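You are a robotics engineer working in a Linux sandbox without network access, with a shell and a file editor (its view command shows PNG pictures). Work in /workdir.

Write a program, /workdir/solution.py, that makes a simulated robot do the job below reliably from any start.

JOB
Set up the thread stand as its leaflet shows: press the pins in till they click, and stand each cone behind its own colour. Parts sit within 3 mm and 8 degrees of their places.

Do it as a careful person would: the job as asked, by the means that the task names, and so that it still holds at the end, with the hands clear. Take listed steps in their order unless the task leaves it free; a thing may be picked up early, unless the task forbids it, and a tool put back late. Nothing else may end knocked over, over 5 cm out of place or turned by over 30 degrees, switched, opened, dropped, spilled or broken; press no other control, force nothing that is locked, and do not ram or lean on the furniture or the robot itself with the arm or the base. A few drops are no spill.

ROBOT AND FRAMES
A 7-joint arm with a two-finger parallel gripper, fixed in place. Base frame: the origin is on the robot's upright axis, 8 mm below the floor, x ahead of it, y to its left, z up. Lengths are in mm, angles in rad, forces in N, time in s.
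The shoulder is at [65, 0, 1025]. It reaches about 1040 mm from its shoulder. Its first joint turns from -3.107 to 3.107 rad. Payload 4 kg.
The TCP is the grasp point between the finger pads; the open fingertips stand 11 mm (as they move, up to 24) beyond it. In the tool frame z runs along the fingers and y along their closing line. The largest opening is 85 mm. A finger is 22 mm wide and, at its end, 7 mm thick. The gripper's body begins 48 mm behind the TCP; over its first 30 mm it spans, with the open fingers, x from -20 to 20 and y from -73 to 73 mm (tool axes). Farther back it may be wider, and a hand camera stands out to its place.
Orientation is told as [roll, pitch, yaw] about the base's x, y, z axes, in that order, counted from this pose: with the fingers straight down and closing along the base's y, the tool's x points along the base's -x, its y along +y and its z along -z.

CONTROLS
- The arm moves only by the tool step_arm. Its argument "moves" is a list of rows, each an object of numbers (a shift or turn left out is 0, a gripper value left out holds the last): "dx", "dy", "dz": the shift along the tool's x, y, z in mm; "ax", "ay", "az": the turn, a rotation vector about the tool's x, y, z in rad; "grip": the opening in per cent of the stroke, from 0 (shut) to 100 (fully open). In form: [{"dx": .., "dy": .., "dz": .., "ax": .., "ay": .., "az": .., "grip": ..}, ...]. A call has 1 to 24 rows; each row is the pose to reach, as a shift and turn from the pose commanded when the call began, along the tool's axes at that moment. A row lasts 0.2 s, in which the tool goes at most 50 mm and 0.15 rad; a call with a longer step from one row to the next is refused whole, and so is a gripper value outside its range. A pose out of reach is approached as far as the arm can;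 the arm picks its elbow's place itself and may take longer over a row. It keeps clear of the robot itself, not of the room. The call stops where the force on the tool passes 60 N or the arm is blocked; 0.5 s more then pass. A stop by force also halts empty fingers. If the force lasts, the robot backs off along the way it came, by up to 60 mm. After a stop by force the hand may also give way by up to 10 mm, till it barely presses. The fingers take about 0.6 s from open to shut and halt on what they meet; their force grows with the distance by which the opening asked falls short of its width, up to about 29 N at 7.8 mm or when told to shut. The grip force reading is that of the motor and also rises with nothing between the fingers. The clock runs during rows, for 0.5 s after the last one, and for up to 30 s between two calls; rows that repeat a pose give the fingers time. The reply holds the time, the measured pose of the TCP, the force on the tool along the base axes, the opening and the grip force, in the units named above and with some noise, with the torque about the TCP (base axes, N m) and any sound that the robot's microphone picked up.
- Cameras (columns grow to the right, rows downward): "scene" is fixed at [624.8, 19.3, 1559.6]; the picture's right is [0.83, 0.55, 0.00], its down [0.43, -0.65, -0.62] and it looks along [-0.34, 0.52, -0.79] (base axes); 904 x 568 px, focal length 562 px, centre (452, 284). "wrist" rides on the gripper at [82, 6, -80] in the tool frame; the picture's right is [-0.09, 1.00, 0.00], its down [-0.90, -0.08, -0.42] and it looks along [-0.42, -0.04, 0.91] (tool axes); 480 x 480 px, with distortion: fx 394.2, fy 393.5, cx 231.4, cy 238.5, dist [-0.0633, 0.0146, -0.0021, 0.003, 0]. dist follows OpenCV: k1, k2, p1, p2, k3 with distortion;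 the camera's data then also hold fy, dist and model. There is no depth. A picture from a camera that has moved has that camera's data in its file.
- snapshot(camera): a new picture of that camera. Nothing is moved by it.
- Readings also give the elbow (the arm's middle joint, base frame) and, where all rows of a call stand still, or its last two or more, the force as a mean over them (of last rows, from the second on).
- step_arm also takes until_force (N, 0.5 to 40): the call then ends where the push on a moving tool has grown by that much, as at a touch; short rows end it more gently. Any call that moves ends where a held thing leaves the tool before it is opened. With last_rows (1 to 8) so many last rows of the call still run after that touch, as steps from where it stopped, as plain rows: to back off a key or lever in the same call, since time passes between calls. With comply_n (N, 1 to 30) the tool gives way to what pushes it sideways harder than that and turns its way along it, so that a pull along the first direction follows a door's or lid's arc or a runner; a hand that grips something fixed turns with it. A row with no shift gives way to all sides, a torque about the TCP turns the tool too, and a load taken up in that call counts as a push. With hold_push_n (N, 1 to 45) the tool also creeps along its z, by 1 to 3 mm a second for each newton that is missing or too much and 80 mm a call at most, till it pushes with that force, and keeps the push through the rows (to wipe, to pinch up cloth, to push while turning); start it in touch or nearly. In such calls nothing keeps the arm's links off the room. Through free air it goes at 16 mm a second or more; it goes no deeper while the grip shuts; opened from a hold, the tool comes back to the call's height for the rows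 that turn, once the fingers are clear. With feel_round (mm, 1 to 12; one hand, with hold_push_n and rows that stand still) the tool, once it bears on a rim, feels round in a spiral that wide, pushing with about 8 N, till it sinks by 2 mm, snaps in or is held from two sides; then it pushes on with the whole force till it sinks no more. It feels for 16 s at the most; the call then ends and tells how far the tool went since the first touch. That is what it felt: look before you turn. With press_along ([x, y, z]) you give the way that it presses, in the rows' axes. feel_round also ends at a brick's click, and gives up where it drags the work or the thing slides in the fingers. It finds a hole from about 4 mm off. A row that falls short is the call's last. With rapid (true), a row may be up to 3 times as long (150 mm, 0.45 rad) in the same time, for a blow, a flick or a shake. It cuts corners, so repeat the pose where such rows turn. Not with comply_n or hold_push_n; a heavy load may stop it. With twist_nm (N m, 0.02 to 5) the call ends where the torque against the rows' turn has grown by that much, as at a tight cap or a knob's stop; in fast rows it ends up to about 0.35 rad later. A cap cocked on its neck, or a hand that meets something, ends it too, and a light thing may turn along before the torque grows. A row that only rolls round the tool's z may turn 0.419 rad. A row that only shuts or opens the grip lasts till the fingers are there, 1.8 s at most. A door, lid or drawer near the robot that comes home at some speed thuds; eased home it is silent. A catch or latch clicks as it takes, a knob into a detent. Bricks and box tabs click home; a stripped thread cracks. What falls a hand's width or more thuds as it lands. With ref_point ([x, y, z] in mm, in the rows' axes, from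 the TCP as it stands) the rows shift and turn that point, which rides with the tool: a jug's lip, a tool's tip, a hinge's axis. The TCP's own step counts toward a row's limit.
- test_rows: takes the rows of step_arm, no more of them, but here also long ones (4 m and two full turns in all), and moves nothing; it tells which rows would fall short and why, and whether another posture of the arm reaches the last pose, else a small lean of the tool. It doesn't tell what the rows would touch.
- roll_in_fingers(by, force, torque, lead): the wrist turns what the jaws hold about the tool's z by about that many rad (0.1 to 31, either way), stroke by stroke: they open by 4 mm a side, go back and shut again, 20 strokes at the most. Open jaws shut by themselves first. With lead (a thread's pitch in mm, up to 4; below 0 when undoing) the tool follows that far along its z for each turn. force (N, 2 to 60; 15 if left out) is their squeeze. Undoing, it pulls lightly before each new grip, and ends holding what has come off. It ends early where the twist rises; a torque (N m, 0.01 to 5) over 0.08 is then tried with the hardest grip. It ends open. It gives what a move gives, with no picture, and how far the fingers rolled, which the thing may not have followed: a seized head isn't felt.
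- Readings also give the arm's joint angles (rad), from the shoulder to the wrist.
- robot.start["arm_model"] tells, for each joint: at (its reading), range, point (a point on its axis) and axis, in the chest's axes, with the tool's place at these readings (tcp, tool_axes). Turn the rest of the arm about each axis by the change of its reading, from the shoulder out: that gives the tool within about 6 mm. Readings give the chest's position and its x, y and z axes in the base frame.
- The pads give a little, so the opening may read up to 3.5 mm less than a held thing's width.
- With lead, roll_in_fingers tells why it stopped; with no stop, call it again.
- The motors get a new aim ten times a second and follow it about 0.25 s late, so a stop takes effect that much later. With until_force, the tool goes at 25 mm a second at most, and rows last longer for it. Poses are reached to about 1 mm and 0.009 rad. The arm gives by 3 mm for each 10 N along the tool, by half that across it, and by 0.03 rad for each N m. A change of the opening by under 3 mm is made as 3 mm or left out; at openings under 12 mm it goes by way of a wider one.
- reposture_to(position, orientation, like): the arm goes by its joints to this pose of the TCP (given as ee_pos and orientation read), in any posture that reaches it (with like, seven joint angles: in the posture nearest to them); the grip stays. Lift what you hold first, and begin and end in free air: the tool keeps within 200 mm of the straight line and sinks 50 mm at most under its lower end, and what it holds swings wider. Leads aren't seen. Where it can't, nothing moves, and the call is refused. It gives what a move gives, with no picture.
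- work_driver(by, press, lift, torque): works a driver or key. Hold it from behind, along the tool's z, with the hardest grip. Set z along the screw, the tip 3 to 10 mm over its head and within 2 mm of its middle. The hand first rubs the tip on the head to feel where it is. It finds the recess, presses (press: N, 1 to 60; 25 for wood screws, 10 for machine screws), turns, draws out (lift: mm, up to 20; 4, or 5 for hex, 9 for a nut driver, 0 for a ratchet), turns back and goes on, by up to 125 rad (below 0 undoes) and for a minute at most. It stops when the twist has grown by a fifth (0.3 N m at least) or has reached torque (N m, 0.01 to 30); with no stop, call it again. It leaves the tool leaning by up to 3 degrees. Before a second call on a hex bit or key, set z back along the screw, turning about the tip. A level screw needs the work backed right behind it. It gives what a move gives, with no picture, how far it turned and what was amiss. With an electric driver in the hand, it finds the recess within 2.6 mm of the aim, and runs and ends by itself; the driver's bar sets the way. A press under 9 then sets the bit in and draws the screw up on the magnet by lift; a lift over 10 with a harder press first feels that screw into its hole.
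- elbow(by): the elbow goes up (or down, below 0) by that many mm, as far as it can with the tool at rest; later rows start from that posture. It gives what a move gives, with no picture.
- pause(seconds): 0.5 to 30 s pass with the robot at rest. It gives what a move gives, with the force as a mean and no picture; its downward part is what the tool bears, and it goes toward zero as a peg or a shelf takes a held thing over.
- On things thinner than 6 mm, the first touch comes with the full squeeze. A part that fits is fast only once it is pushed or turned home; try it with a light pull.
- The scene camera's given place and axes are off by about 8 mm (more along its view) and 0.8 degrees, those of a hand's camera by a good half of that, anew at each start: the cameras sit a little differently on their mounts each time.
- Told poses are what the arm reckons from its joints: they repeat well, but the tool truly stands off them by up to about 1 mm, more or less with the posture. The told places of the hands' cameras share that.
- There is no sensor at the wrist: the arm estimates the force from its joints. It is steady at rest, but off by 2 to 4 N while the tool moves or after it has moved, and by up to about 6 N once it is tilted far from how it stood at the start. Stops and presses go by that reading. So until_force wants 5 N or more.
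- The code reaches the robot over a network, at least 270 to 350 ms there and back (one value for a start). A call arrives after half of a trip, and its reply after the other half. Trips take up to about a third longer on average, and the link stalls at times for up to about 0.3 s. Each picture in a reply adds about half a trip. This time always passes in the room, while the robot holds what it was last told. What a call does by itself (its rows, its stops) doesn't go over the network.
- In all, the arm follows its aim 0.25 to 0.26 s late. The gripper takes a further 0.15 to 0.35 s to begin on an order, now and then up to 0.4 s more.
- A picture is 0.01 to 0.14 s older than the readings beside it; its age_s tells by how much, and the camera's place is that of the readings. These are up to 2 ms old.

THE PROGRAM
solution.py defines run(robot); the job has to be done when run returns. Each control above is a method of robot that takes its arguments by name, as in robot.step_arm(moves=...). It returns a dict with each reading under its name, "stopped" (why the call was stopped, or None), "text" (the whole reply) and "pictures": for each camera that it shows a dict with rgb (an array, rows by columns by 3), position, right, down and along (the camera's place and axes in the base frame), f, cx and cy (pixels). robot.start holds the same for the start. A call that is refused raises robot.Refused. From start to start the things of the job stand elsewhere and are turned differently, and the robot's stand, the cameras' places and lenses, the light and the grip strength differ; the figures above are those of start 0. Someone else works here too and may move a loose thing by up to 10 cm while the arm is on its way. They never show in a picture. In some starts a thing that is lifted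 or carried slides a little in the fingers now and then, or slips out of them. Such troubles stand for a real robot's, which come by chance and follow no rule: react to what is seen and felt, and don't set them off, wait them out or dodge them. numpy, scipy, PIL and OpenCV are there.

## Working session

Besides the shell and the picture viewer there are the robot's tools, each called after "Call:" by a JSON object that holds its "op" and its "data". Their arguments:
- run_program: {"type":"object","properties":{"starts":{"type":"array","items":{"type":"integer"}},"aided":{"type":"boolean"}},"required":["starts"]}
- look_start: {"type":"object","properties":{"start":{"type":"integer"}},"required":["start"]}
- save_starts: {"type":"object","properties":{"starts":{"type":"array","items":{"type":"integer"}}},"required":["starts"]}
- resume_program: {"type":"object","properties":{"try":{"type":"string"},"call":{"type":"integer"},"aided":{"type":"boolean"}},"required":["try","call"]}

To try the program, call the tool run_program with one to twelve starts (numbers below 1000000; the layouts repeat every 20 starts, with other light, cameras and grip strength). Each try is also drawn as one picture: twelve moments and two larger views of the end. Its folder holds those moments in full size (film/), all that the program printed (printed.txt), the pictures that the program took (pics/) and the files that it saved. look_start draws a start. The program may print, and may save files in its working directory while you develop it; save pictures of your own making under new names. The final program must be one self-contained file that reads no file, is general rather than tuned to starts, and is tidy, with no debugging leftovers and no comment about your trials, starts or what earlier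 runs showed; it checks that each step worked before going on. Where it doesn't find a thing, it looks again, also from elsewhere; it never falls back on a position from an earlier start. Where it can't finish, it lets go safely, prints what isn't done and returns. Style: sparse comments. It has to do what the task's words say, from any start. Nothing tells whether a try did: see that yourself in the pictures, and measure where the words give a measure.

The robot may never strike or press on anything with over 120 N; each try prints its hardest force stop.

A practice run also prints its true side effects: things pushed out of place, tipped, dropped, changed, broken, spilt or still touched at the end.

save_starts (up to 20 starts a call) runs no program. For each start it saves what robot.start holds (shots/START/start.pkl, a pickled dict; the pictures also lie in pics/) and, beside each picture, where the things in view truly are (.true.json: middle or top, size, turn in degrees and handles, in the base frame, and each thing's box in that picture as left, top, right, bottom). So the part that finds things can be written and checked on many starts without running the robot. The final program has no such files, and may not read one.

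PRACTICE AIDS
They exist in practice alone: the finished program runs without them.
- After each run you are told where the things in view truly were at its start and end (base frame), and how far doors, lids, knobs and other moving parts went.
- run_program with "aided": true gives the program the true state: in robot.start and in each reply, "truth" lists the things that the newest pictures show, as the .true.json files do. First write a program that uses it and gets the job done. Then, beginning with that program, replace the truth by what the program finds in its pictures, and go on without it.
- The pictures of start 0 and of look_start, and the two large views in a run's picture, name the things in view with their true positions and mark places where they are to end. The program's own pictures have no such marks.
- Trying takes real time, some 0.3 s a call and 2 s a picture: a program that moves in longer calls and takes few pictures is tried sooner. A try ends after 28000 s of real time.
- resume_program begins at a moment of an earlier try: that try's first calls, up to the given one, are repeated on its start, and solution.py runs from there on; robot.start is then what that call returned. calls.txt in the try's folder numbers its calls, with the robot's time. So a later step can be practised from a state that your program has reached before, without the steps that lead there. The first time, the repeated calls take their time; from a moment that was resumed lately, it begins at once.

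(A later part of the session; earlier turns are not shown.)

```bash
cd /workdir && ls && wc -l src/*.py && cat mk.sh && cat src/p1_geom.py src/p2_vision.py
```

```text
dev
mk.sh
pics
runs
shots
solution.py
src
start0
tmp
  246 src/p1_geom.py
  190 src/p2_vision.py
  106 src/p3_bench.py
  296 src/p4_find.py
  221 src/p5_arm.py
  187 src/p6_eyes.py
  128 src/p7_plan.py
  235 src/p8_job.py
 1609 total
#!/bin/sh
# ./mk.sh [extra dev files]
cat /workdir/src/p[1-8]_*.py "$@" > /workdir/solution.py
"""Sets up the thread stand in the leaflet's order: pins, holders, cones, mast, guide bar."""
import contextlib
import copy
import functools
import itertools
from collections import Counter, namedtuple

import cv2
import numpy as np
from scipy import ndimage
from scipy.optimize import least_squares, linear_sum_assignment
from scipy.spatial import KDTree
from scipy.spatial.transform import Rotation

X, Y, Z = np.eye(3)
DOWN = np.diag([-1.0, 1.0, -1.0])

# The kit's proportions, in mm at a pin pitch of 66. Its scale and place are measured.
# Board frame: origin on the felt under the plate, x along the holes, y from dots to socket.
BOARD = (-430, 430, -140, 140, -8, 0)
PLATE = (-135, 135, -55.5, 55.5, 17.9, 18)
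RACK = (168, 356, 74.2, 104.2, 0, 16)
BLOCK = (380.7, 409.7, 74.7, 103.7, 0, 30)
HOLES = np.array([[x, -13, 18] for x in (-99, -33, 33, 99)], float)
DOTS = HOLES + [0, -35, 0.4]
SOCKET = np.array([0, 39, 46.0])

# where it belongs; where it is stored; ways it fits turned about its axis; height at which it is
# held; how far it slides into its seat; its tilt when it lies flat; least score of a true find
Spec = namedtuple("Spec", "seats stores ways hold travel repose likeness")
KIT = {
    "pin": Spec(HOLES - 12 * Z, [(190 + 48 * k, 89.2, 0) for k in range(4)], 24, 56, 12, np.pi / 2, 0.33),
    "holder": Spec(HOLES, [], 24, 16, 68, 1.69, 0.38),
    "cone": Spec(HOLES, [], 24, 72, 68, 1.66, 0.38),
    "mast": Spec([SOCKET - 28 * Z], [(395.2, 89.2, 0)], 4, 140, 28, np.pi / 2, 0.38),
    "bar": Spec([SOCKET + 142 * Z], [], 2, 13.5, 16, 0, 0.45),
}

TABLE = 750
AMPLE, TIGHT = 30.0, 2.5
PAD, PLAY, APPROACH, HOVER = 14, 13, 60, 45


def unit(v):
    return v / np.maximum(np.linalg.norm(v, axis=-1, keepdims=True), 1e-9)


def norm(v):
    return np.linalg.norm(v, axis=-1)


def turn(rotvec):
    return Rotation.from_rotvec(rotvec).as_matrix()


def rotvec(R):
    return Rotation.from_matrix(R).as_rotvec()


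def swing(a, b):
    """Rotation vector of the shortest turn from direction a to direction b."""
    w = np.cross(a, b)
    return unit(w) * np.arctan2(norm(w), a @ b)


def heading(v):
    return np.arctan2(v[1], v[0])


def circle(x, y, z, r):
    a = np.linspace(0, 2 * np.pi, int(np.clip(2.2 * r, 20, 36)), endpoint=False)
    return np.c_[x + r * np.cos(a), y + r * np.sin(a), z + 0 * a, -np.sin(a), np.cos(a), 0 * a]


def line(a, b):
    a, b = np.array(a, float), np.array(b, float)
    n = int(np.clip(1.5 * norm(b - a) ** 0.5, 4, 20))
    return np.c_[a + (b - a) * np.arange(1, n + 1)[:, None] / (n + 1), np.tile(unit(b - a), (n, 1))]


def square(x, y, z, half):
    c = [(x + i * half, y + j * half, z) for i, j in ((1, 1), (-1, 1), (-1, -1), (1, -1))]
    return np.vstack([line(c[k - 1], c[k]) for k in range(4)])


def box_planes(lo, hi):
    return np.c_[np.r_[np.eye(3), -np.eye(3)], np.r_[hi, -lo]]


def hidden(points, eye, solids):
    """Which points lie behind one of the convex solids (rows n, d with n.x <= d)."""
    out = np.zeros(len(points), bool)
    for planes in solids:
        a = points @ planes[:, :3].T - planes[:, 3] + 0.05
        b = planes[:, :3] @ eye - planes[:, 3] + 0.05
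        t = a / np.where(a == b, 1e-9, a - b)
        enter = np.where(a > b, t, 0).max(1)
        leave = np.where(a < b, t, 1).min(1)
        out |= np.maximum(enter, 0) < np.minimum(leave, 1)
    return out


class Shape:
    """Frusta (z0, r0, z1, r1) about z, boxes (x0, x1, y0, y1, z0, z1) and marks drawn on them."""

    def __init__(self, rounds=(), boxes=(), marks=(), extras=()):
        self.rounds = rounds
        self.solids = []
        edges, skin = list(marks), []
        a = np.linspace(0, 2 * np.pi, 24, endpoint=False)
        for z0, r0, z1, r1 in rounds:
            k = (r1 - r0) / (z1 - z0)
            sides = np.c_[np.cos(a), np.sin(a), -0.99 * k + 0 * a, 0.99 * (r0 - k * z0) + 0 * a]
            self.solids.append(np.r_[sides, [[0, 0, 1, z1], [0, 0, -1, -z0]]])
            edges += [circle(0, 0, z0, r0), circle(0, 0, z1, r1)]
            for z in np.linspace(z0, z1, int((z1 - z0) / 12) + 2):
                skin.append(circle(0, 0, z, r0 + k * (z - z0))[::3, :3])
        for box in boxes:
            lo, hi = np.array(box, float).reshape(3, 2).T
            self.solids.append(box_planes(lo, hi))
            for p, q in itertools.combinations(np.array(list(itertools.product(*zip(lo, hi)))), 2):
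                if (p != q).sum() == 1:
                    edges.append(line(p, q))
                    skin.append(np.linspace(p, q, int(norm(q - p) / 10) + 2))
        self.edges = np.vstack(edges)
        self.skin = np.unique(np.vstack([*skin, *extras]).round(2), axis=0)
        self.height = self.skin[:, 2].max()

    def outline(self, eye):
        """Points and tangents of the edges that show from the eye."""
        edges = [self.edges]
        for z0, r0, z1, r1 in self.rounds:
            cosine = (r0 + (r1 - r0) * (eye[2] - z0) / (z1 - z0)) / max(norm(eye[:2]), 1e-6)
            if abs(cosine) < 1 and z1 - z0 > 5:
                for a in heading(eye) + np.arccos(cosine) * np.array([1, -1]):
                    c, s = np.cos(a), np.sin(a)
                    edges.append(line((r0 * c, r0 * s, z0), (r1 * c, r1 * s, z1)))
        edges = np.vstack(edges)
        return edges[~hidden(edges[:, :3], eye, self.solids)]


SHAPES = {
    "plate": Shape(boxes=[PLATE, (-11.4, 11.4, 27.6, 50.4, 18, 46)],
                   marks=[circle(*p, 5.4) for p in np.r_[HOLES, DOTS]] + [square(*SOCKET, 6.4)]),
    "rack": Shape(boxes=[RACK, BLOCK]),
    "pin": Shape(rounds=[(1, 5, 79, 5)], extras=[(0, 0, 0), (0, 0, 80)]),
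    "holder": Shape(rounds=[(0, 15, 30, 11.4)], marks=[circle(0, 0, z, 5.4) for z in (0, 30)]),
    "cone": Shape(rounds=[(0, 27.5, 2, 27.5), (2, 26.7, 98.5, 18.5), (98.5, 10.6, 110, 10.2)],
                  marks=[circle(0, 0, 110, 6.9)]),
    "mast": Shape(boxes=[(-5.85, 5.85, -5.85, 5.85, 0, 170), (-3.55, 3.55, -3.55, 3.55, 170, 186)]),
    "bar": Shape(boxes=[(-108, -9, -7, 7, 0, 14), (9, 108, -7, 7, 0, 14), (-9, 9, -9, 9, 0, 15)],
                 marks=[square(0, 0, z, 4.1) for z in (0, 15)],
                 extras=[(x + dx, 0, 26) for x in HOLES[:, 0] for dx in (-5, 5)]),
}


class Part:
    """A shape at a pose; its origin is the middle of its foot."""

    def __init__(self, kind, scale, p, R=np.eye(3)):
        self.kind, self.shape, self.scale = kind, SHAPES[kind], scale
        self.p, self.R = np.array(p, float), R
        self.score = 0.0
        self.colour = None
        self.seat = None

    def at(self, local):
        return self.p + self.scale * np.asarray(local) @ self.R.T

    def local(self, points):
        return (points - self.p) @ self.R / self.scale

    def posed(self, p, R):
        part = copy.copy(self)
        part.p, part.R = np.array(p, float), R
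        return part

    def adopt(self, other):
        self.p, self.R, self.score = other.p, other.R, other.score

    def carried(self, p, R):
        """The part, so far given in the frame (p, R), in that frame's parent."""
        return self.posed(p + R @ self.p, R @ self.R)

    def seen_from(self, p, R):
        return self.posed(R.T @ (self.p - p), R.T @ self.R)

    def nudged(self, step, pivot):
        Q = turn(step[3:])
        return self.posed(pivot + step[:3] + Q @ (self.p - pivot), Q @ self.R)

    def turned(self, by):
        return self.nudged(np.r_[0, 0, 0, by], self.middle)

    @property
    def middle(self):
        return self.at(Z * self.shape.height / 2)

    @property
    def top(self):
        return self.at(Z * self.shape.height)

    @property
    def skin(self):
        return self.at(self.shape.skin)

    @property
    def tilt(self):
        return np.arccos(np.clip(self.R[2, 2], -1, 1))

    @property
    def lying(self):
        return abs(self.R[2, 2]) < 0.7


def fingertip(opening):
    """How far the fingertips stand beyond the TCP."""
    return np.sqrt(57.5 ** 2 - (opening / 2 - 5.7) ** 2) - 33


def hand_boxes(opening, whole=True):
    """The hand as boxes (centre, axes, half size) in the tool frame; the pads come first."""
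    def plain(*box):
        lo, hi = np.array(box, float).reshape(3, 2).T
        return (lo + hi) / 2, np.eye(3), abs(hi - lo) / 2

    def link(a, b, half_x):
        d = unit(b - a)
        return (a + b) / 2, np.array([X, d, np.cross(X, d)]).T, np.array([half_x, norm(b - a) / 2 + 5, 6.5])

    w, tip = opening / 2, fingertip(opening)
    root, knuckle = np.array([0, 13.2, -77.5]), np.array([0, w + 7.5, tip - 44.5])
    shut = np.arctan2(37, 44) - np.arctan2(*(knuckle - root)[1:])
    drive = np.array([0, 30.6, -83.5])
    chain = np.array([root, knuckle, knuckle + [0, 18, -6.5], drive + turn(X * shut) @ [0, 31.5, -3.8], drive])
    boxes = [plain(-11, 11, s * w, s * (w + 7), tip - 38, tip) for s in (1, -1)]
    for s in (1, -1):
        boxes.append(plain(-8, 8, s * (w + 7), s * (w + 13.5), tip - 45, tip - 6))
        joints = chain * [1, s, 1]
        boxes += [link(joints[k], joints[k + 1], 14 if k else 19.5) for k in range(4)]
    boxes.append(plain(-20, 20, -36, 36, -105, -50))
    if whole:
        boxes += [plain(-39, 39, -25, 25, -340, -100), plain(-25, 25, -43, 43, -340, -76),
                  plain(-58, -30, -21, 21, -124, -84), plain(58, 104, -24, 24, -120, -76),
                  plain(35, 70, -12, 12, -132, -102), plain(35, 88, -48, 48, -172, -141)]
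    return boxes


def grain_of(image):
    """Edges as vectors of up to unit length, at twice the angle of their normals."""
    gx, gy = (cv2.Sobel(image, -1, *d, scale=1 / 8) for d in ((1, 0), (0, 1)))
    xx, yy, xy = (gx * gx).mean(2), (gy * gy).mean(2), (gx * gy).mean(2)
    total = xx + yy + (1.2 + 0.035 * image.mean(2)) ** 2
    return np.stack([(xx - yy) / total, 2 * xy / total], -1)


class View:
    """A picture with its camera; `fix` corrects the camera's told place and axes."""

    def __init__(self, picture, fix=np.zeros(6), mount=None, opening=None):
        self.rgb = picture["rgb"].astype(np.float32)
        self.focal = np.array([picture["f"], picture.get("fy", picture["f"])])
        self.centre = np.array([picture["cx"], picture["cy"]])
        self.dist = np.array(picture.get("dist", np.zeros(5)), float)
        u, _, vt = np.linalg.svd(np.array([picture["right"], picture["down"], picture["along"]]).T)
        self.told = np.array(picture["position"], float), u @ vt
        self.correct(fix)
        self.in_the_way = []
        if mount is not None:
            R = self.told[1] @ mount[1].T
            self.tool = self.told[0] - R @ mount[0], R
            for centre, axes, half in hand_boxes(opening, whole=False):
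                self.block(box_planes(-half - 0.3, half + 0.3), self.tool[0] + R @ centre, R @ axes)
        self.smooth = cv2.GaussianBlur(self.rgb, (0, 0), 0.8)
        self.grain = grain_of(self.smooth)
        self.heed = np.ones_like(self.rgb[..., :1])

    def block(self, planes, p, R):
        normals = planes[:, :3] @ R.T
        self.in_the_way.append(np.c_[normals, planes[:, 3] + normals @ p])

    def correct(self, fix):
        p, R = self.told
        self.eye, self.R = p + R @ fix[3:], R @ turn(fix[:3])

    def project(self, points):
        q = (points - self.eye) @ self.R
        depth = np.maximum(q[..., 2], 1.0)
        x, y = q[..., 0] / depth, q[..., 1] / depth
        k1, k2, p1, p2, k3 = self.dist
        r = np.minimum(x * x + y * y, 1.6)
        g = 1 + r * (k1 + r * (k2 + r * k3))
        return self.centre + self.focal * np.stack([x * (g + 2 * p1 * y + 2 * p2 * x) + p2 * r,
                                                    y * (g + 2 * p2 * x + 2 * p1 * y) + p1 * r], -1)

    def onto(self, pixels, z):
        """Where the pixels' rays meet the level z."""
        flat = (np.array(pixels, float).reshape(-1, 1, 2) - self.centre) / self.focal
        flat = cv2.undistortPoints(flat, np.eye(3), self.dist)[:, 0]
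        rays = np.c_[flat, np.ones(len(flat))] @ self.R.T
        return self.eye + rays * ((z - self.eye[2]) / rays[:, 2:])

    def framed(self, pixels, margin=3):
        h, w = self.rgb.shape[:2]
        x, y = pixels[..., 0], pixels[..., 1]
        return (x > margin) & (y > margin) & (x < w - 1 - margin) & (y < h - 1 - margin)

    def shows(self, points, blockers=()):
        ok = self.framed(self.project(points)) & ~hidden(points, self.eye, self.in_the_way)
        for part in blockers:
            ok &= ~hidden(part.local(points), part.local(self.eye), part.shape.solids)
        return ok

    def sample(self, pixels, image=None):
        image = self.rgb if image is None else image
        where = [pixels[..., 1], pixels[..., 0]]
        return np.stack([ndimage.map_coordinates(image[..., k], where, order=1, mode="nearest")
                         for k in range(image.shape[2])], -1)

    def colours(self, points):
        return self.sample(self.project(points), self.smooth)

    def grain_at(self, grid):
        """The edges of the picture as it looks when laid over a grid of points, and where it has any."""
        pixels = self.project(grid).astype(np.float32)
        inside = self.framed(pixels, 6)[..., None]
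        image, heed = (cv2.remap(layer, pixels, None, cv2.INTER_LINEAR) for layer in (self.smooth, self.heed))
        return inside * heed[..., None] * grain_of(image), inside

    def outline(self, part, blockers=()):
        """The part's visible edge points, their pixels and the edges' normals in the picture."""
        eye = part.local(self.eye)
        edges = part.shape.outline(eye)
        end_on = abs((unit(edges[:, :3] - eye) * edges[:, 3:]).sum(1)) > 0.99
        edges = edges[~end_on & self.shows(part.at(edges[:, :3]), blockers)]
        points = part.at(edges[:, :3])
        pixels = self.project(points)
        along = unit(self.project(points + 0.1 * edges[:, 3:] @ part.R.T) - pixels)
        return points, pixels, np.c_[-along[:, 1], along[:, 0]]

    def support(self, points, normals):
        """How well the picture's edges agree with these, from -1 to 1 for each."""
        pixels = self.project(points)
        inside = self.framed(pixels)
        ij = np.where(inside[..., None], pixels + 0.5, 0).astype(int)
        grain = self.grain[ij[..., 1], ij[..., 0]]
        nx, ny = normals[..., 0], normals[..., 1]
        return inside * (grain[..., 0] * (nx * nx - ny * ny) + grain[..., 1] * 2 * nx * ny)

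    def edge_offsets(self, pixels, normals, window):
        """For each pixel: the distance along its normal to the likeliest edge, and a weight."""
        t = np.arange(-window - 2, window + 2.01, 0.5)
        along = np.c_[normals[:, 1], -normals[:, 0]]
        spots = pixels[:, None] + normals[:, None] * t[:, None]
        profile = sum(self.sample(spots + k * along[:, None]) for k in (-1.2, 0, 1.2)) / 3
        slope = ndimage.gaussian_filter1d(profile, 1.3, axis=1, order=1, mode="nearest")
        slope = 2 * np.sqrt((slope ** 2).mean(2))
        strength = slope / (1.2 + 0.035 * profile.mean(2))
        trust = strength ** 2 / (1 + strength ** 2) * self.sample(spots, self.heed)[..., 0]
        peak = (slope > np.roll(slope, 1, 1)) & (slope >= np.roll(slope, -1, 1)) & (abs(t) <= window)
        merit = peak * trust * strength ** 0.25 * np.exp(-(t / window) ** 2)
        k, i = np.clip(merit.argmax(1), 1, len(t) - 2), np.arange(len(pixels))
        a, b, c = slope[i, k - 1], slope[i, k], slope[i, k + 1]
        shift = np.clip(0.25 * (c - a) / np.maximum(2 * b - a - c, 1e-6), -0.25, 0.25)
        return t[k] + shift, peak[i, k] * trust[i, k]


def near_sight(part, view, others):
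    """The other parts that could hide some of this one."""
    def cone_of(thing):
        ray = thing.middle - view.eye
        return unit(ray), norm(thing.skin[::5] - thing.middle).max() / norm(ray)

    ray, spread = cone_of(part)
    return [o for o in others for r, s in [cone_of(o)] if norm(r - ray) < 1.2 * (s + spread)]


def rate(part, views, steps, pivot, others=(), doubt=10):
    """Edge support of the part after each of the steps (shift, turn about the pivot)."""
    total, count = np.zeros(len(steps)), 0
    turns = turn(steps[:, 3:]) if steps[:, 3:].any() else None
    for view in views:
        points, _, normals = view.outline(part, near_sight(part, view, others))
        if len(points) < 8:
            continue
        skip = max(1, len(points) // 55)
        points, normals = points[::skip], normals[::skip]
        moved = points if turns is None else pivot + (points - pivot) @ turns.transpose(0, 2, 1)
        total += view.support(moved + steps[:, None, :3], normals).sum(1)
        count += len(points)
    return total / (count + doubt)


def search(part, views, spread, pivot=None, frame=np.eye(3), others=(), count=700, pull=0.02):
    """The best supported pose within +-spread (shifts and turns in the frame's axes)."""
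    pivot = part.middle if pivot is None else pivot
    rng = np.random.default_rng(0)
    best = np.zeros((1, 6))
    for width, n in ((1, count), (0.3, count // 2), (0.1, count // 3)):
        tries = best[rng.integers(len(best), size=n)] + width * rng.uniform(-1, 1, (n, 6))
        tries = np.r_[best, tries] * (np.array(spread) > 0)
        steps = ((tries * spread).reshape(-1, 3) @ frame.T).reshape(-1, 6)
        order = np.argsort(pull * (tries ** 2).sum(1) - rate(part, views, steps, pivot, others))
        best = tries[order[:6]]
    return part.nudged(steps[order[0]], pivot)


def fit(part, views, sigma, pivot=None, frame=np.eye(3), others=(), prior=None, windows=(3.5, 2.5, 2, 1.5)):
    """Pulls the part's outline onto the pictures' edges; sigma is its freedom about the prior."""
    prior = part if prior is None else prior
    anchor = prior.middle if pivot is None else pivot
    hinge = prior.local(anchor)
    stiff = np.kron(np.eye(2), frame.T) / np.maximum(sigma, 1e-4)[:, None]
    blockers = [near_sight(part, view, others) for view in views]
    score = 0.0
    for window in windows:
        pivot = part.at(hinge)
        rows, offsets, trust = [np.zeros((0, 6))], [[]], [[]]
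        for view, hiding in zip(views, blockers):
            points, pixels, normals = view.outline(part, hiding)
            if len(points):
                d, w = view.edge_offsets(pixels, normals, window)
                g = np.stack([((view.project(points + 0.1 * e) - pixels) * normals).sum(1) for e in (X, Y, Z)], 1) * 10
                rows.append(np.c_[g, np.cross(points - pivot, g)])
                offsets.append(d)
                trust.append(w)
        J, d, w = np.vstack(rows), np.concatenate(offsets), np.concatenate(trust)
        drift = stiff @ np.r_[pivot - anchor, rotvec(part.R @ prior.R.T)]
        step = np.zeros(6)
        for soft in (window, window / 2, window / 3):
            k = w / (1 + ((d - J @ step) / soft) ** 2)
            step = np.linalg.solve((J.T * k) @ J + stiff.T @ stiff, J.T @ (k * d) - stiff.T @ drift)
        part = part.nudged(step, pivot)
        score = (w * np.exp(-((d - J @ step) / 0.9) ** 2)).sum() / (len(d) + 10)
    part.score = score
    return part
```

```bash
cd /workdir && cat src/p3_bench.py src/p4_find.py
```

```text
@functools.lru_cache(maxsize=None)
def hand_model(opening):
    centres, axes, halves = map(np.array, zip(*hand_boxes(opening)))
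    signs = np.array(list(itertools.product((-1, 1), repeat=3)))
    corners = centres[:, None] + (signs * halves[:, None]) @ axes.transpose(0, 2, 1)
    return centres, axes, halves, corners.reshape(-1, 3)


def hand_distance(points, opening):
    """Distance from the hand to the nearest of the points (tool frame), AMPLE at most."""
    centres, axes, halves, corners = hand_model(round(opening))
    points = points[((points > corners.min(0) - AMPLE) & (points < corners.max(0) + AMPLE)).all(1)]
    outside = abs((points - centres[:, None]) @ axes) - halves[:, None]
    return norm(np.maximum(outside, 0)).min(initial=AMPLE)


def over(box, points, margin=0.0):
    x, y = points[..., 0], points[..., 1]
    return (x > box[0] - margin) & (x < box[1] + margin) & (y > box[2] - margin) & (y < box[3] + margin)


class Bench:
    """What is known of the things on the table."""

    def __init__(self):
        self.plate = self.rack = self.felt = self.held = None
        self.parts = []
        self.backdrop = np.zeros((0, 3))
        self.unexplored = TABLE + 270

    def others(self, *parts):
        return [p for p in (self.plate, self.rack, *self.parts) if p is not None and p not in parts]

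    def missing(self, kind):
        return len(KIT[kind].seats) - sum(part.kind == kind for part in [*self.parts, self.held] if part)

    def seat(self, kind, k):
        """A part as it stands when it is on its k-th seat."""
        return Part(kind, self.plate.scale, self.plate.at(KIT[kind].seats[k]), self.plate.R)

    def seated(self, kind, k):
        return next((part for part in self.parts if (part.kind, part.seat) == (kind, k)), None)

    def loose(self):
        return [part for part in self.parts if part.seat is None]

    def move_plate(self, seen):
        for part in self.parts:
            if part.seat is not None:
                part.adopt(part.seen_from(self.plate.p, self.plate.R).carried(seen.p, seen.R))
        self.plate.adopt(seen)

    def level(self, height):
        return self.rack.at(Z * height)[2]

    def floor(self, points, margin=0.0):
        """Height of the mat, or of what covers it, under the points."""
        z = np.full(points.shape[:-1], self.level(BOARD[4]))
        for frame, box in ((self.rack, BOARD), (self.rack, RACK), (self.rack, BLOCK), (self.plate, PLATE)):
            z = np.where(over(box, frame.local(points), margin), self.level(box[5]), z)
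        return z

    def grid(self, area, cell):
        """Points on the floor over an area (x0, x1, y0, y1) of the board's frame."""
        x, y = np.meshgrid(np.arange(*area[:2], cell), np.arange(*area[2:], cell))
        points = self.rack.at(np.stack([x, y, 0 * x], -1))
        points[..., 2] = self.floor(points)
        return points

    def rested(self, part):
        """The part raised or lowered till it touches the floor."""
        return part.posed(part.p + Z * (self.floor(part.skin, -2) - part.skin[:, 2]).max(), part.R)

    def laid(self, part):
        """The lying part at the slope, near its own, that lets it sink lowest."""
        side = unit(np.cross(Z, part.R[:, 2]))
        ways = [self.rested(part.turned(side * a)) for a in np.arange(-0.15, 0.151, 0.01)]
        way = min(ways, key=lambda way: way.middle[2] + 10 * abs(way.tilt - part.tilt))
        return way if abs(way.middle[2] - part.middle[2]) < 7 else part

    def clearing(self, part):
        """The roomiest place on the felt, rather near the plate."""
        spots = self.grid((-380, 381, -60, 61), 10).reshape(-1, 3)
        spots = spots[spots[:, 2] < self.rack.p[2] + 1]
        taken = np.vstack([other.skin[:, :2] for other in self.others(part)])
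        room = np.minimum(KDTree(taken).query(spots[:, :2])[0], 115)
        return spots[np.argmax(room - 0.03 * norm(spots - self.plate.p))]

    def gaps(self, poses, opening, held=None, ignore=()):
        """For each pose, the room in mm round the hand and what it holds."""
        cloud = np.vstack([self.backdrop] + [part.skin for part in self.others(*ignore)])
        corners = hand_model(round(opening))[3]
        tree = KDTree(cloud) if held else None
        gaps = []
        for p, R in poses:
            hand = p + corners @ R.T
            gap = min(hand_distance((cloud - p) @ R, opening), hand[:, 2].min() - self.unexplored)
            if self.rack:
                gap = min(gap, 4 * (hand[:, 2] - self.floor(hand, 3)).min())
            if held:
                load = p + held.skin @ R.T
                gap = min(gap, tree.query(load)[0].min(), (load[:, 2] - self.floor(load)).min())
            gaps.append(gap)
        return np.array(gaps)


def hue(colour):
    """A colour's hue and saturation as a complex number."""
    return colour @ np.exp(2j * np.pi * np.arange(3) / 3) / (colour.sum(-1) + 0.1)


def greenness(colour):
    return (hue(colour) * np.exp(-2.65j)).real


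def pair_colours(first, second):
    """Index pairs of like colours; only how the colours of each set differ from each other counts."""
    def traits(colours):
        hues, shades = hue(colours), np.log(colours.mean(1))
        hues, shades = ((x - x.mean()) / (x.std() + 1e-6) for x in (hues, shades))
        return np.c_[hues.real, hues.imag, 0.4 * shades]

    return zip(*linear_sum_assignment(traits(np.array(first)) @ traits(np.array(second)).T, maximize=True))


def dark_spots(view, share):
    """Pixels at the middles of small round spots with less than that share of the brightness round them."""
    grey = view.smooth.max(2)
    paper = cv2.morphologyEx(grey, cv2.MORPH_CLOSE, cv2.getStructuringElement(cv2.MORPH_ELLIPSE, (29, 29)))
    _, _, stats, centres = cv2.connectedComponentsWithStats(((grey < share * paper) & (paper > 70)).astype(np.uint8))
    w, h, area = stats[:, 2:].T
    return centres[(area > 12) & (area < 600) & (area > 0.6 * w * h) & (abs(w - h) < 0.3 * (w + h))]


def find_plate(view):
    """The plate, known by its row of four holes and its outline round them."""
    best, least = None, 0.4
    for centres in filter(len, (dark_spots(view, share) for share in (0.5, 0.68, 0.85))):
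        spots = view.onto(centres, view.eye[2] - 1) - view.eye
        for a, b in itertools.permutations(spots, 2):
            pitch = norm(b - a) / 3
            if 0.08 < pitch < 0.6 and all(norm(spots - a - (b - a) * k / 3).min() < 0.04 * pitch for k in (1, 2)):
                plate = Part("plate", 0.96, np.zeros(3), turn(Z * heading(b - a)))
                plate.p = view.eye + (a + b) / 2 * 66 * plate.scale / pitch - plate.at(HOLES.mean(0))
                plate = fit(plate, [view], [3, 3, 3, 0, 0, 0.02], windows=(6, 4, 2.5, 2))
                if plate.score > least:
                    best, least = plate, plate.score
    return best


def clear_marks(view, plate):
    """The holes and dots that show well; glare can wash a dot out."""
    marks = np.r_[HOLES, DOTS]
    points = plate.at(marks)
    contrast = (view.colours(plate.at(marks + 12 * X)) - view.colours(points)).sum(1)
    return marks[view.framed(view.project(points), 14) & view.shows(points) & (contrast > 25)]


def spot_centre(view, centre, radius):
    """The pixel at the middle of a dark disc that lies level near the given centre."""
    rays = circle(0, 0, 0, 16)[:, :3] / 16
    t = np.linspace(0.3, 1.55, 41) * radius
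    for _ in range(3):
        profile = view.sample(view.project(centre + rays[:, None] * t[:, None])).sum(2)
        slope = ndimage.gaussian_filter1d(profile, 2.5, axis=1, order=1, mode="nearest")
        weight = np.maximum(slope - slope.max(1, keepdims=True) / 2, 0) + 1e-9
        rim = weight @ t / weight.sum(1)
        ring = least_squares(lambda x: rays[:, :2] @ x[:2] + x[2] - rim, [0, 0, radius], loss="cauchy", f_scale=0.2)
        centre = centre + [*ring.x[:2], 0]
    return view.project(centre)


def calibrate(sightings):
    """The camera's correction, the plate and the misfit in pixels, from (view, rough plate) pairs."""
    seen = []
    for view, plate in sightings:
        clear = clear_marks(view, plate)
        seen.append((view, clear, np.reshape([spot_centre(view, p, 5.2) for p in plate.at(clear)], (-1, 2))))

    def plate_of(x):
        return Part("plate", x[10], x[6:9], turn(Z * x[9]))

    def misfit(x):
        errors = [10 * x[:3], 0.02 * x[3:6]]
        for view, clear, pixels in seen:
            view.correct(x[:6])
            errors.append((view.project(plate_of(x).at(clear)) - pixels).ravel())
        return np.concatenate(errors)

    rough = sightings[0][1]
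    x = least_squares(misfit, np.r_[np.zeros(6), rough.p, heading(rough.R[:, 0]), rough.scale], x_scale="jac").x
    x = least_squares(misfit, x, x_scale="jac", loss="cauchy", f_scale=0.7).x
    return x[:6], plate_of(x), np.median(abs(misfit(x)))


def felt_colour(views, bench):
    points = bench.grid((-400, 400, -120, 120), 10).reshape(-1, 3)
    return np.median(np.vstack([view.colours(points[view.shows(points)]) for view in views]), 0)


def backdrop(views, bench):
    """Points on the leaflet: it leans back from where the mat's green ends behind the board."""
    grid = bench.grid((-450, 451, 146, 400), 2)[:, ::4]
    green = np.any([view.framed(view.project(grid)) & (greenness(view.colours(grid) / bench.felt) > 0.04)
                    for view in views], 0)
    covered = ndimage.binary_opening(~green, np.ones((5, 13)))
    covered[-1] = True
    rows = []
    for height in np.r_[0:30:6, 30:265:18]:
        first = ndimage.minimum_filter1d(covered.argmax(0), 1 + 2 * int(height / 30 + 0.7))
        rows.append(grid[first, np.arange(len(first))] + height * (Z + 0.55 * bench.rack.R[:, 1]))
    return np.vstack(rows)


def news(view, earlier, bench):
    """The view, blind to the hand and to the edges that the earlier views show in the same places."""
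    h, w = view.rgb.shape[:2]
    rays = view.onto(np.indices((w, h)).T, view.eye[2] - 1).reshape(h, w, 3) - view.eye
    ground = view.eye + rays * (view.eye[2] - bench.level(BOARD[4]))
    for z in map(bench.level, (BOARD[5], RACK[5], PLATE[5])):
        higher = view.eye + rays * (view.eye[2] - z)
        ground = np.where((bench.floor(higher) > z - 1)[..., None], higher, ground)
    way = unit(cv2.GaussianBlur(view.grain, (0, 0), 1.5))
    known = np.max([(cv2.GaussianBlur(old.grain_at(ground)[0], (0, 0), 1.5) * way).sum(2) for old in earlier], 0)
    hand = hidden(ground[::4, ::4].reshape(-1, 3), view.eye, view.in_the_way).reshape(known[::4, ::4].shape)
    known += cv2.resize(ndimage.maximum_filter(hand, 5).astype(np.uint8), (w, h))
    view = copy.copy(view)
    view.heed = np.clip((0.35 - known[..., None]) / 0.2, 0, 1)
    view.grain = view.grain * view.heed
    return view


def peaks(score, apart, count=40):
    tops = np.argwhere((score == ndimage.maximum_filter(score, apart)) & (score > 0))
    return [tuple(tops[k]) for k in np.argsort(-score[tuple(tops.T)])[:count]]


def vacant(grid, bench):
    """Where no known part stands."""
    taken = np.vstack([bench.plate.at([SOCKET])] + [part.skin for part in bench.parts])[:, :2]
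    return KDTree(taken).query(grid[..., :2], distance_upper_bound=9)[0] > 8


def standing_guesses(kind, views, bench, area):
    """Slides the upright part's outline over the area."""
    grid = bench.grid(area, 1.3 if kind == "mast" else 2.5)
    score = np.zeros(grid.shape[:2])
    part = Part(kind, bench.rack.scale, grid[0, 0], bench.rack.R)
    for i, j in itertools.product(*(range(0, n, 28) for n in score.shape)):
        tile = grid[i:i + 28, j:j + 28]
        part = part.posed(tile.mean((0, 1)), part.R)
        shifts = tile.reshape(-1, 3) - part.p
        support = rate(part, views, np.c_[shifts, 0 * shifts], part.p, doubt=100)
        score[i:i + 28, j:j + 28] = support.reshape(tile.shape[:2])
    return [part.posed(grid[ij], part.R) for ij in peaks(score * vacant(grid, bench), 11)]


def lying_guesses(kind, views, bench, area, heights=(-8, 0, 8, 17)):
    """Turns and slides the outline of a part that lies flat over pictures made from above."""
    cell, board, stance = 1.5, bench.rack, turn(Y * KIT[kind].repose)
    part = Part(kind, 1.0, np.zeros(3), stance)
    part.p = -part.middle * [1, 1, 0] - Z * part.skin[:, 2].min()
    edges = part.shape.outline(part.local(Z * 2000))
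    points, tangents = part.at(edges[:, :3]), edges[:, 3:] @ stance.T
    flat, half = abs(tangents[:, 2]) < 0.7, int(norm(points).max() / cell) + 2
    yaws = np.arange(0, np.pi * (2 if kind in ("holder", "cone") else 1), 1.5 / half)
    patterns = np.zeros((len(yaws), 2, 2 * half + 1, 2 * half + 1), np.float32)
    for yaw, pattern in zip(yaws, patterns):
        x, y, _ = np.round(half + turn(Z * yaw) @ points[flat].T / cell).astype(int)
        angle = 2 * (heading(tangents[flat].T) + yaw)
        pattern[:, y, x] = -np.cos(angle), -np.sin(angle)
    grid = bench.grid(np.add(area, [-60, 60, -60, 60]), cell)
    floor, highest = grid[..., 2].copy(), ndimage.maximum_filter(grid[..., 2], 2 * half)
    best = np.zeros(grid.shape)
    for z in map(bench.level, heights):
        grid[..., 2] = z + board.scale * np.median(points[:, 2])
        grain, seen = map(sum, zip(*(view.grain_at(grid) for view in views)))
        grain, possible = (grain / (seen + 0.5)).astype(np.float32), (floor < z + 2) & (highest > z - 2)
        for yaw, pattern in zip(yaws, patterns):
            score = sum(cv2.filter2D(grain[..., k], -1, pattern[k], borderType=cv2.BORDER_CONSTANT) for k in (0, 1))
            better = possible & (score > best[..., 0])
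            best[better, 0], best[better, 1:] = score[better], (yaw, z)
    return [Part(kind, board.scale, np.r_[grid[ij][:2], best[ij][2]] + board.scale * R @ part.p, R @ stance)
            for ij in peaks(best[..., 0] * vacant(grid, bench), 15) for R in [board.R @ turn(Z * best[ij][1])]]


def colour_of(part, views, bench):
    """The part's colour as a multiple of the felt's, or None where it doesn't show."""
    points = part.middle + 0.6 * (part.skin - part.middle)
    samples = np.vstack([view.colours(points[view.shows(points, near_sight(part, view, bench.others(part)))])
                         for view in views])
    return np.median(samples, 0) / bench.felt if len(samples) > 10 else None


def suits(kind, colour):
    """Whether a part of this kind could have that colour."""
    if colour is None:
        return False
    if kind == "holder":
        return colour.mean() < 0.75 and abs(hue(colour)) < 0.07
    if kind == "cone":
        return abs(hue(colour)) > 0.05
    if kind == "bar":
        return colour.mean() > 0.6 and greenness(colour) > 0.015
    return colour.mean() > 0.4 and greenness(colour) < 0.04 and abs(hue(colour)) < 0.08


def likeness(part):
    """The least score of a true find."""
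    return 0.2 if part.kind == "pin" and part.lying else KIT[part.kind].likeness


def along_gleam(part, views):
    """A lying pin has faint edges, so it is centred on the bright streak along its back."""
    if part.kind != "pin" or not part.lying or not views:
        return part
    side, t = unit(np.cross(Z, part.R[:, 2])), np.linspace(0.1, 0.9, 15)
    back = part.p + np.outer(t, part.top - part.p) + 3 * Z
    ends = np.array(list(itertools.product(np.arange(-6, 6.1, 0.5), repeat=2)))
    lines = back + (ends @ [1 - t, t])[..., None] * side
    gleam = sum(weight * view.colours(lines + d * side).sum(2) @ view.shows(back)
                for view in views for d, weight in ((0, 2), (4, -1), (-4, -1)))
    a, b = ends[gleam.argmax()]
    return part.nudged(np.r_[side * (a + b) / 2, Z * (b - a) / norm(part.top - part.p)], part.middle)


def askew(guess, bench):
    """Other ways that the part could rest there, and how far to search round each."""
    if guess.kind == "bar":
        return [guess.turned(guess.R[:, 0] * a) for a in (-0.5, -0.25, 0, 0.25, 0.5)], [5, 5, 6, 0.12, 0.06, 0.03]
    if guess.lying:
        side, slope = unit(np.cross(Z, guess.R[:, 2])), KIT[guess.kind].repose - guess.tilt
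        ways = [guess.turned(side * (slope + a)).turned(Z * yaw) for yaw in (0, np.pi) for a in (-0.2, 0, 0.2)]
        return [bench.rested(way) for way in ways], [8, 5, 8, 0.05, 0.12, 0]
    if guess.kind == "holder":
        tips = [guess.R @ turn(Z * k * np.pi / 4) @ X * 0.35 for k in range(8)] + [guess.R[:, 0] * np.pi]
        return [guess.turned(tip) for tip in tips], [6, 6, 7, 0.12, 0.12, 0]
    return [guess.turned(Z * a) for a in (-0.52, 0, 0.52) if guess.kind == "mast"], [3, 3, 0, 0.02, 0.02, 0.26]


def settle(guess, views, bench, enough=0.6):
    """The guess fitted to the pictures; unless that fits well enough, it is also tried askew."""
    others = bench.others(guess)
    if guess.kind == "bar" or guess.tilt > 0.1:
        best = search(guess, views, [4, 4, 3, 0, 0, 0.03], others=others)
        best = fit(best, views, [4, 4, 2, 0.02, 0.02, 0.2], others=others)
    else:
        best = search(guess, views, [3, 3, 0, 0, 0, 0], others=others)
        best = fit(best, views, [3, 3, 0.5, 0.006, 0.006, 0.2], others=others)
    least = best.score + (0 if guess.tilt > 0.1 else 0.04)
    ways, spread = askew(guess, bench)
    for way in ways if best.score < enough else ():
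        way = search(way, views, spread, frame=guess.R, others=others)
        way = fit(way, views, [4, 4, 4, 0.1, 0.1, 0.1], others=others)
        if way.score > least:
            best, least = way, way.score
    return bench.laid(along_gleam(best, views)) if best.lying else best


def on_seat(seat, views, others):
    """The part as it shows on this seat, at any height of its travel."""
    half = KIT[seat.kind].travel / 2
    higher = search(seat.posed(seat.p + Z * half, seat.R), views, [1, 1, half, 0.03, 0.03, 0], others=others)
    home = search(seat, views, [1, 1, 1, 0.03, 0.03, 0], seat.p, others=others)
    higher, home = (fit(part, views, [0.5, 0.5, 2, 0.02, 0.02, 0.03], part.p, others=others) for part in (higher, home))
    return higher if higher.score > home.score + 0.05 else home


def sits(part, seat):
    """Whether a part shows on its seat; heights show less exactly than places."""
    error = part.middle - seat.middle
    return norm(error[:2]) < 3 and abs(error[2]) < 6 and part.tilt < 0.1


def overlaps(part, other):
    if other.seat is not None and other.kind != part.kind and norm((part.p - other.p)[:2]) < 3:
        return False
    core = other.local(part.middle + 0.5 * (part.skin - part.middle))
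    inside = np.any([(core @ planes[:, :3].T < planes[:, 3] + 2).all(1) for planes in other.shape.solids], 0)
    return inside.mean() > 0.3


def finds(guesses, views, bench):
    """What could be a missing part among the guesses, the likeliest first."""
    def credible(part):
        return part.middle[2] > bench.floor(part.middle, -2) and suits(part.kind, colour_of(part, views, bench))

    guesses = guesses[:2] + list(filter(credible, guesses[2:]))
    found = [settle(guess, views, bench) for k, guess in enumerate(guesses) if k < bench.missing(guess.kind) + 7]
    return sorted(filter(credible, found), key=lambda part: -part.score)


def usual_finds(kind, views, bench, area):
    """What could be a part of this kind that is in its store, or stands as it is laid out."""
    stored = [Part(kind, bench.rack.scale, bench.rack.at(spot), bench.rack.R) for spot in KIT[kind].stores]
    if kind == "bar":
        guesses = lying_guesses(kind, views, bench, area)
    else:
        guesses = standing_guesses(kind, views, bench, area)
    return [settle(part, views, bench) for part in stored] + finds(guesses, views, bench)
```

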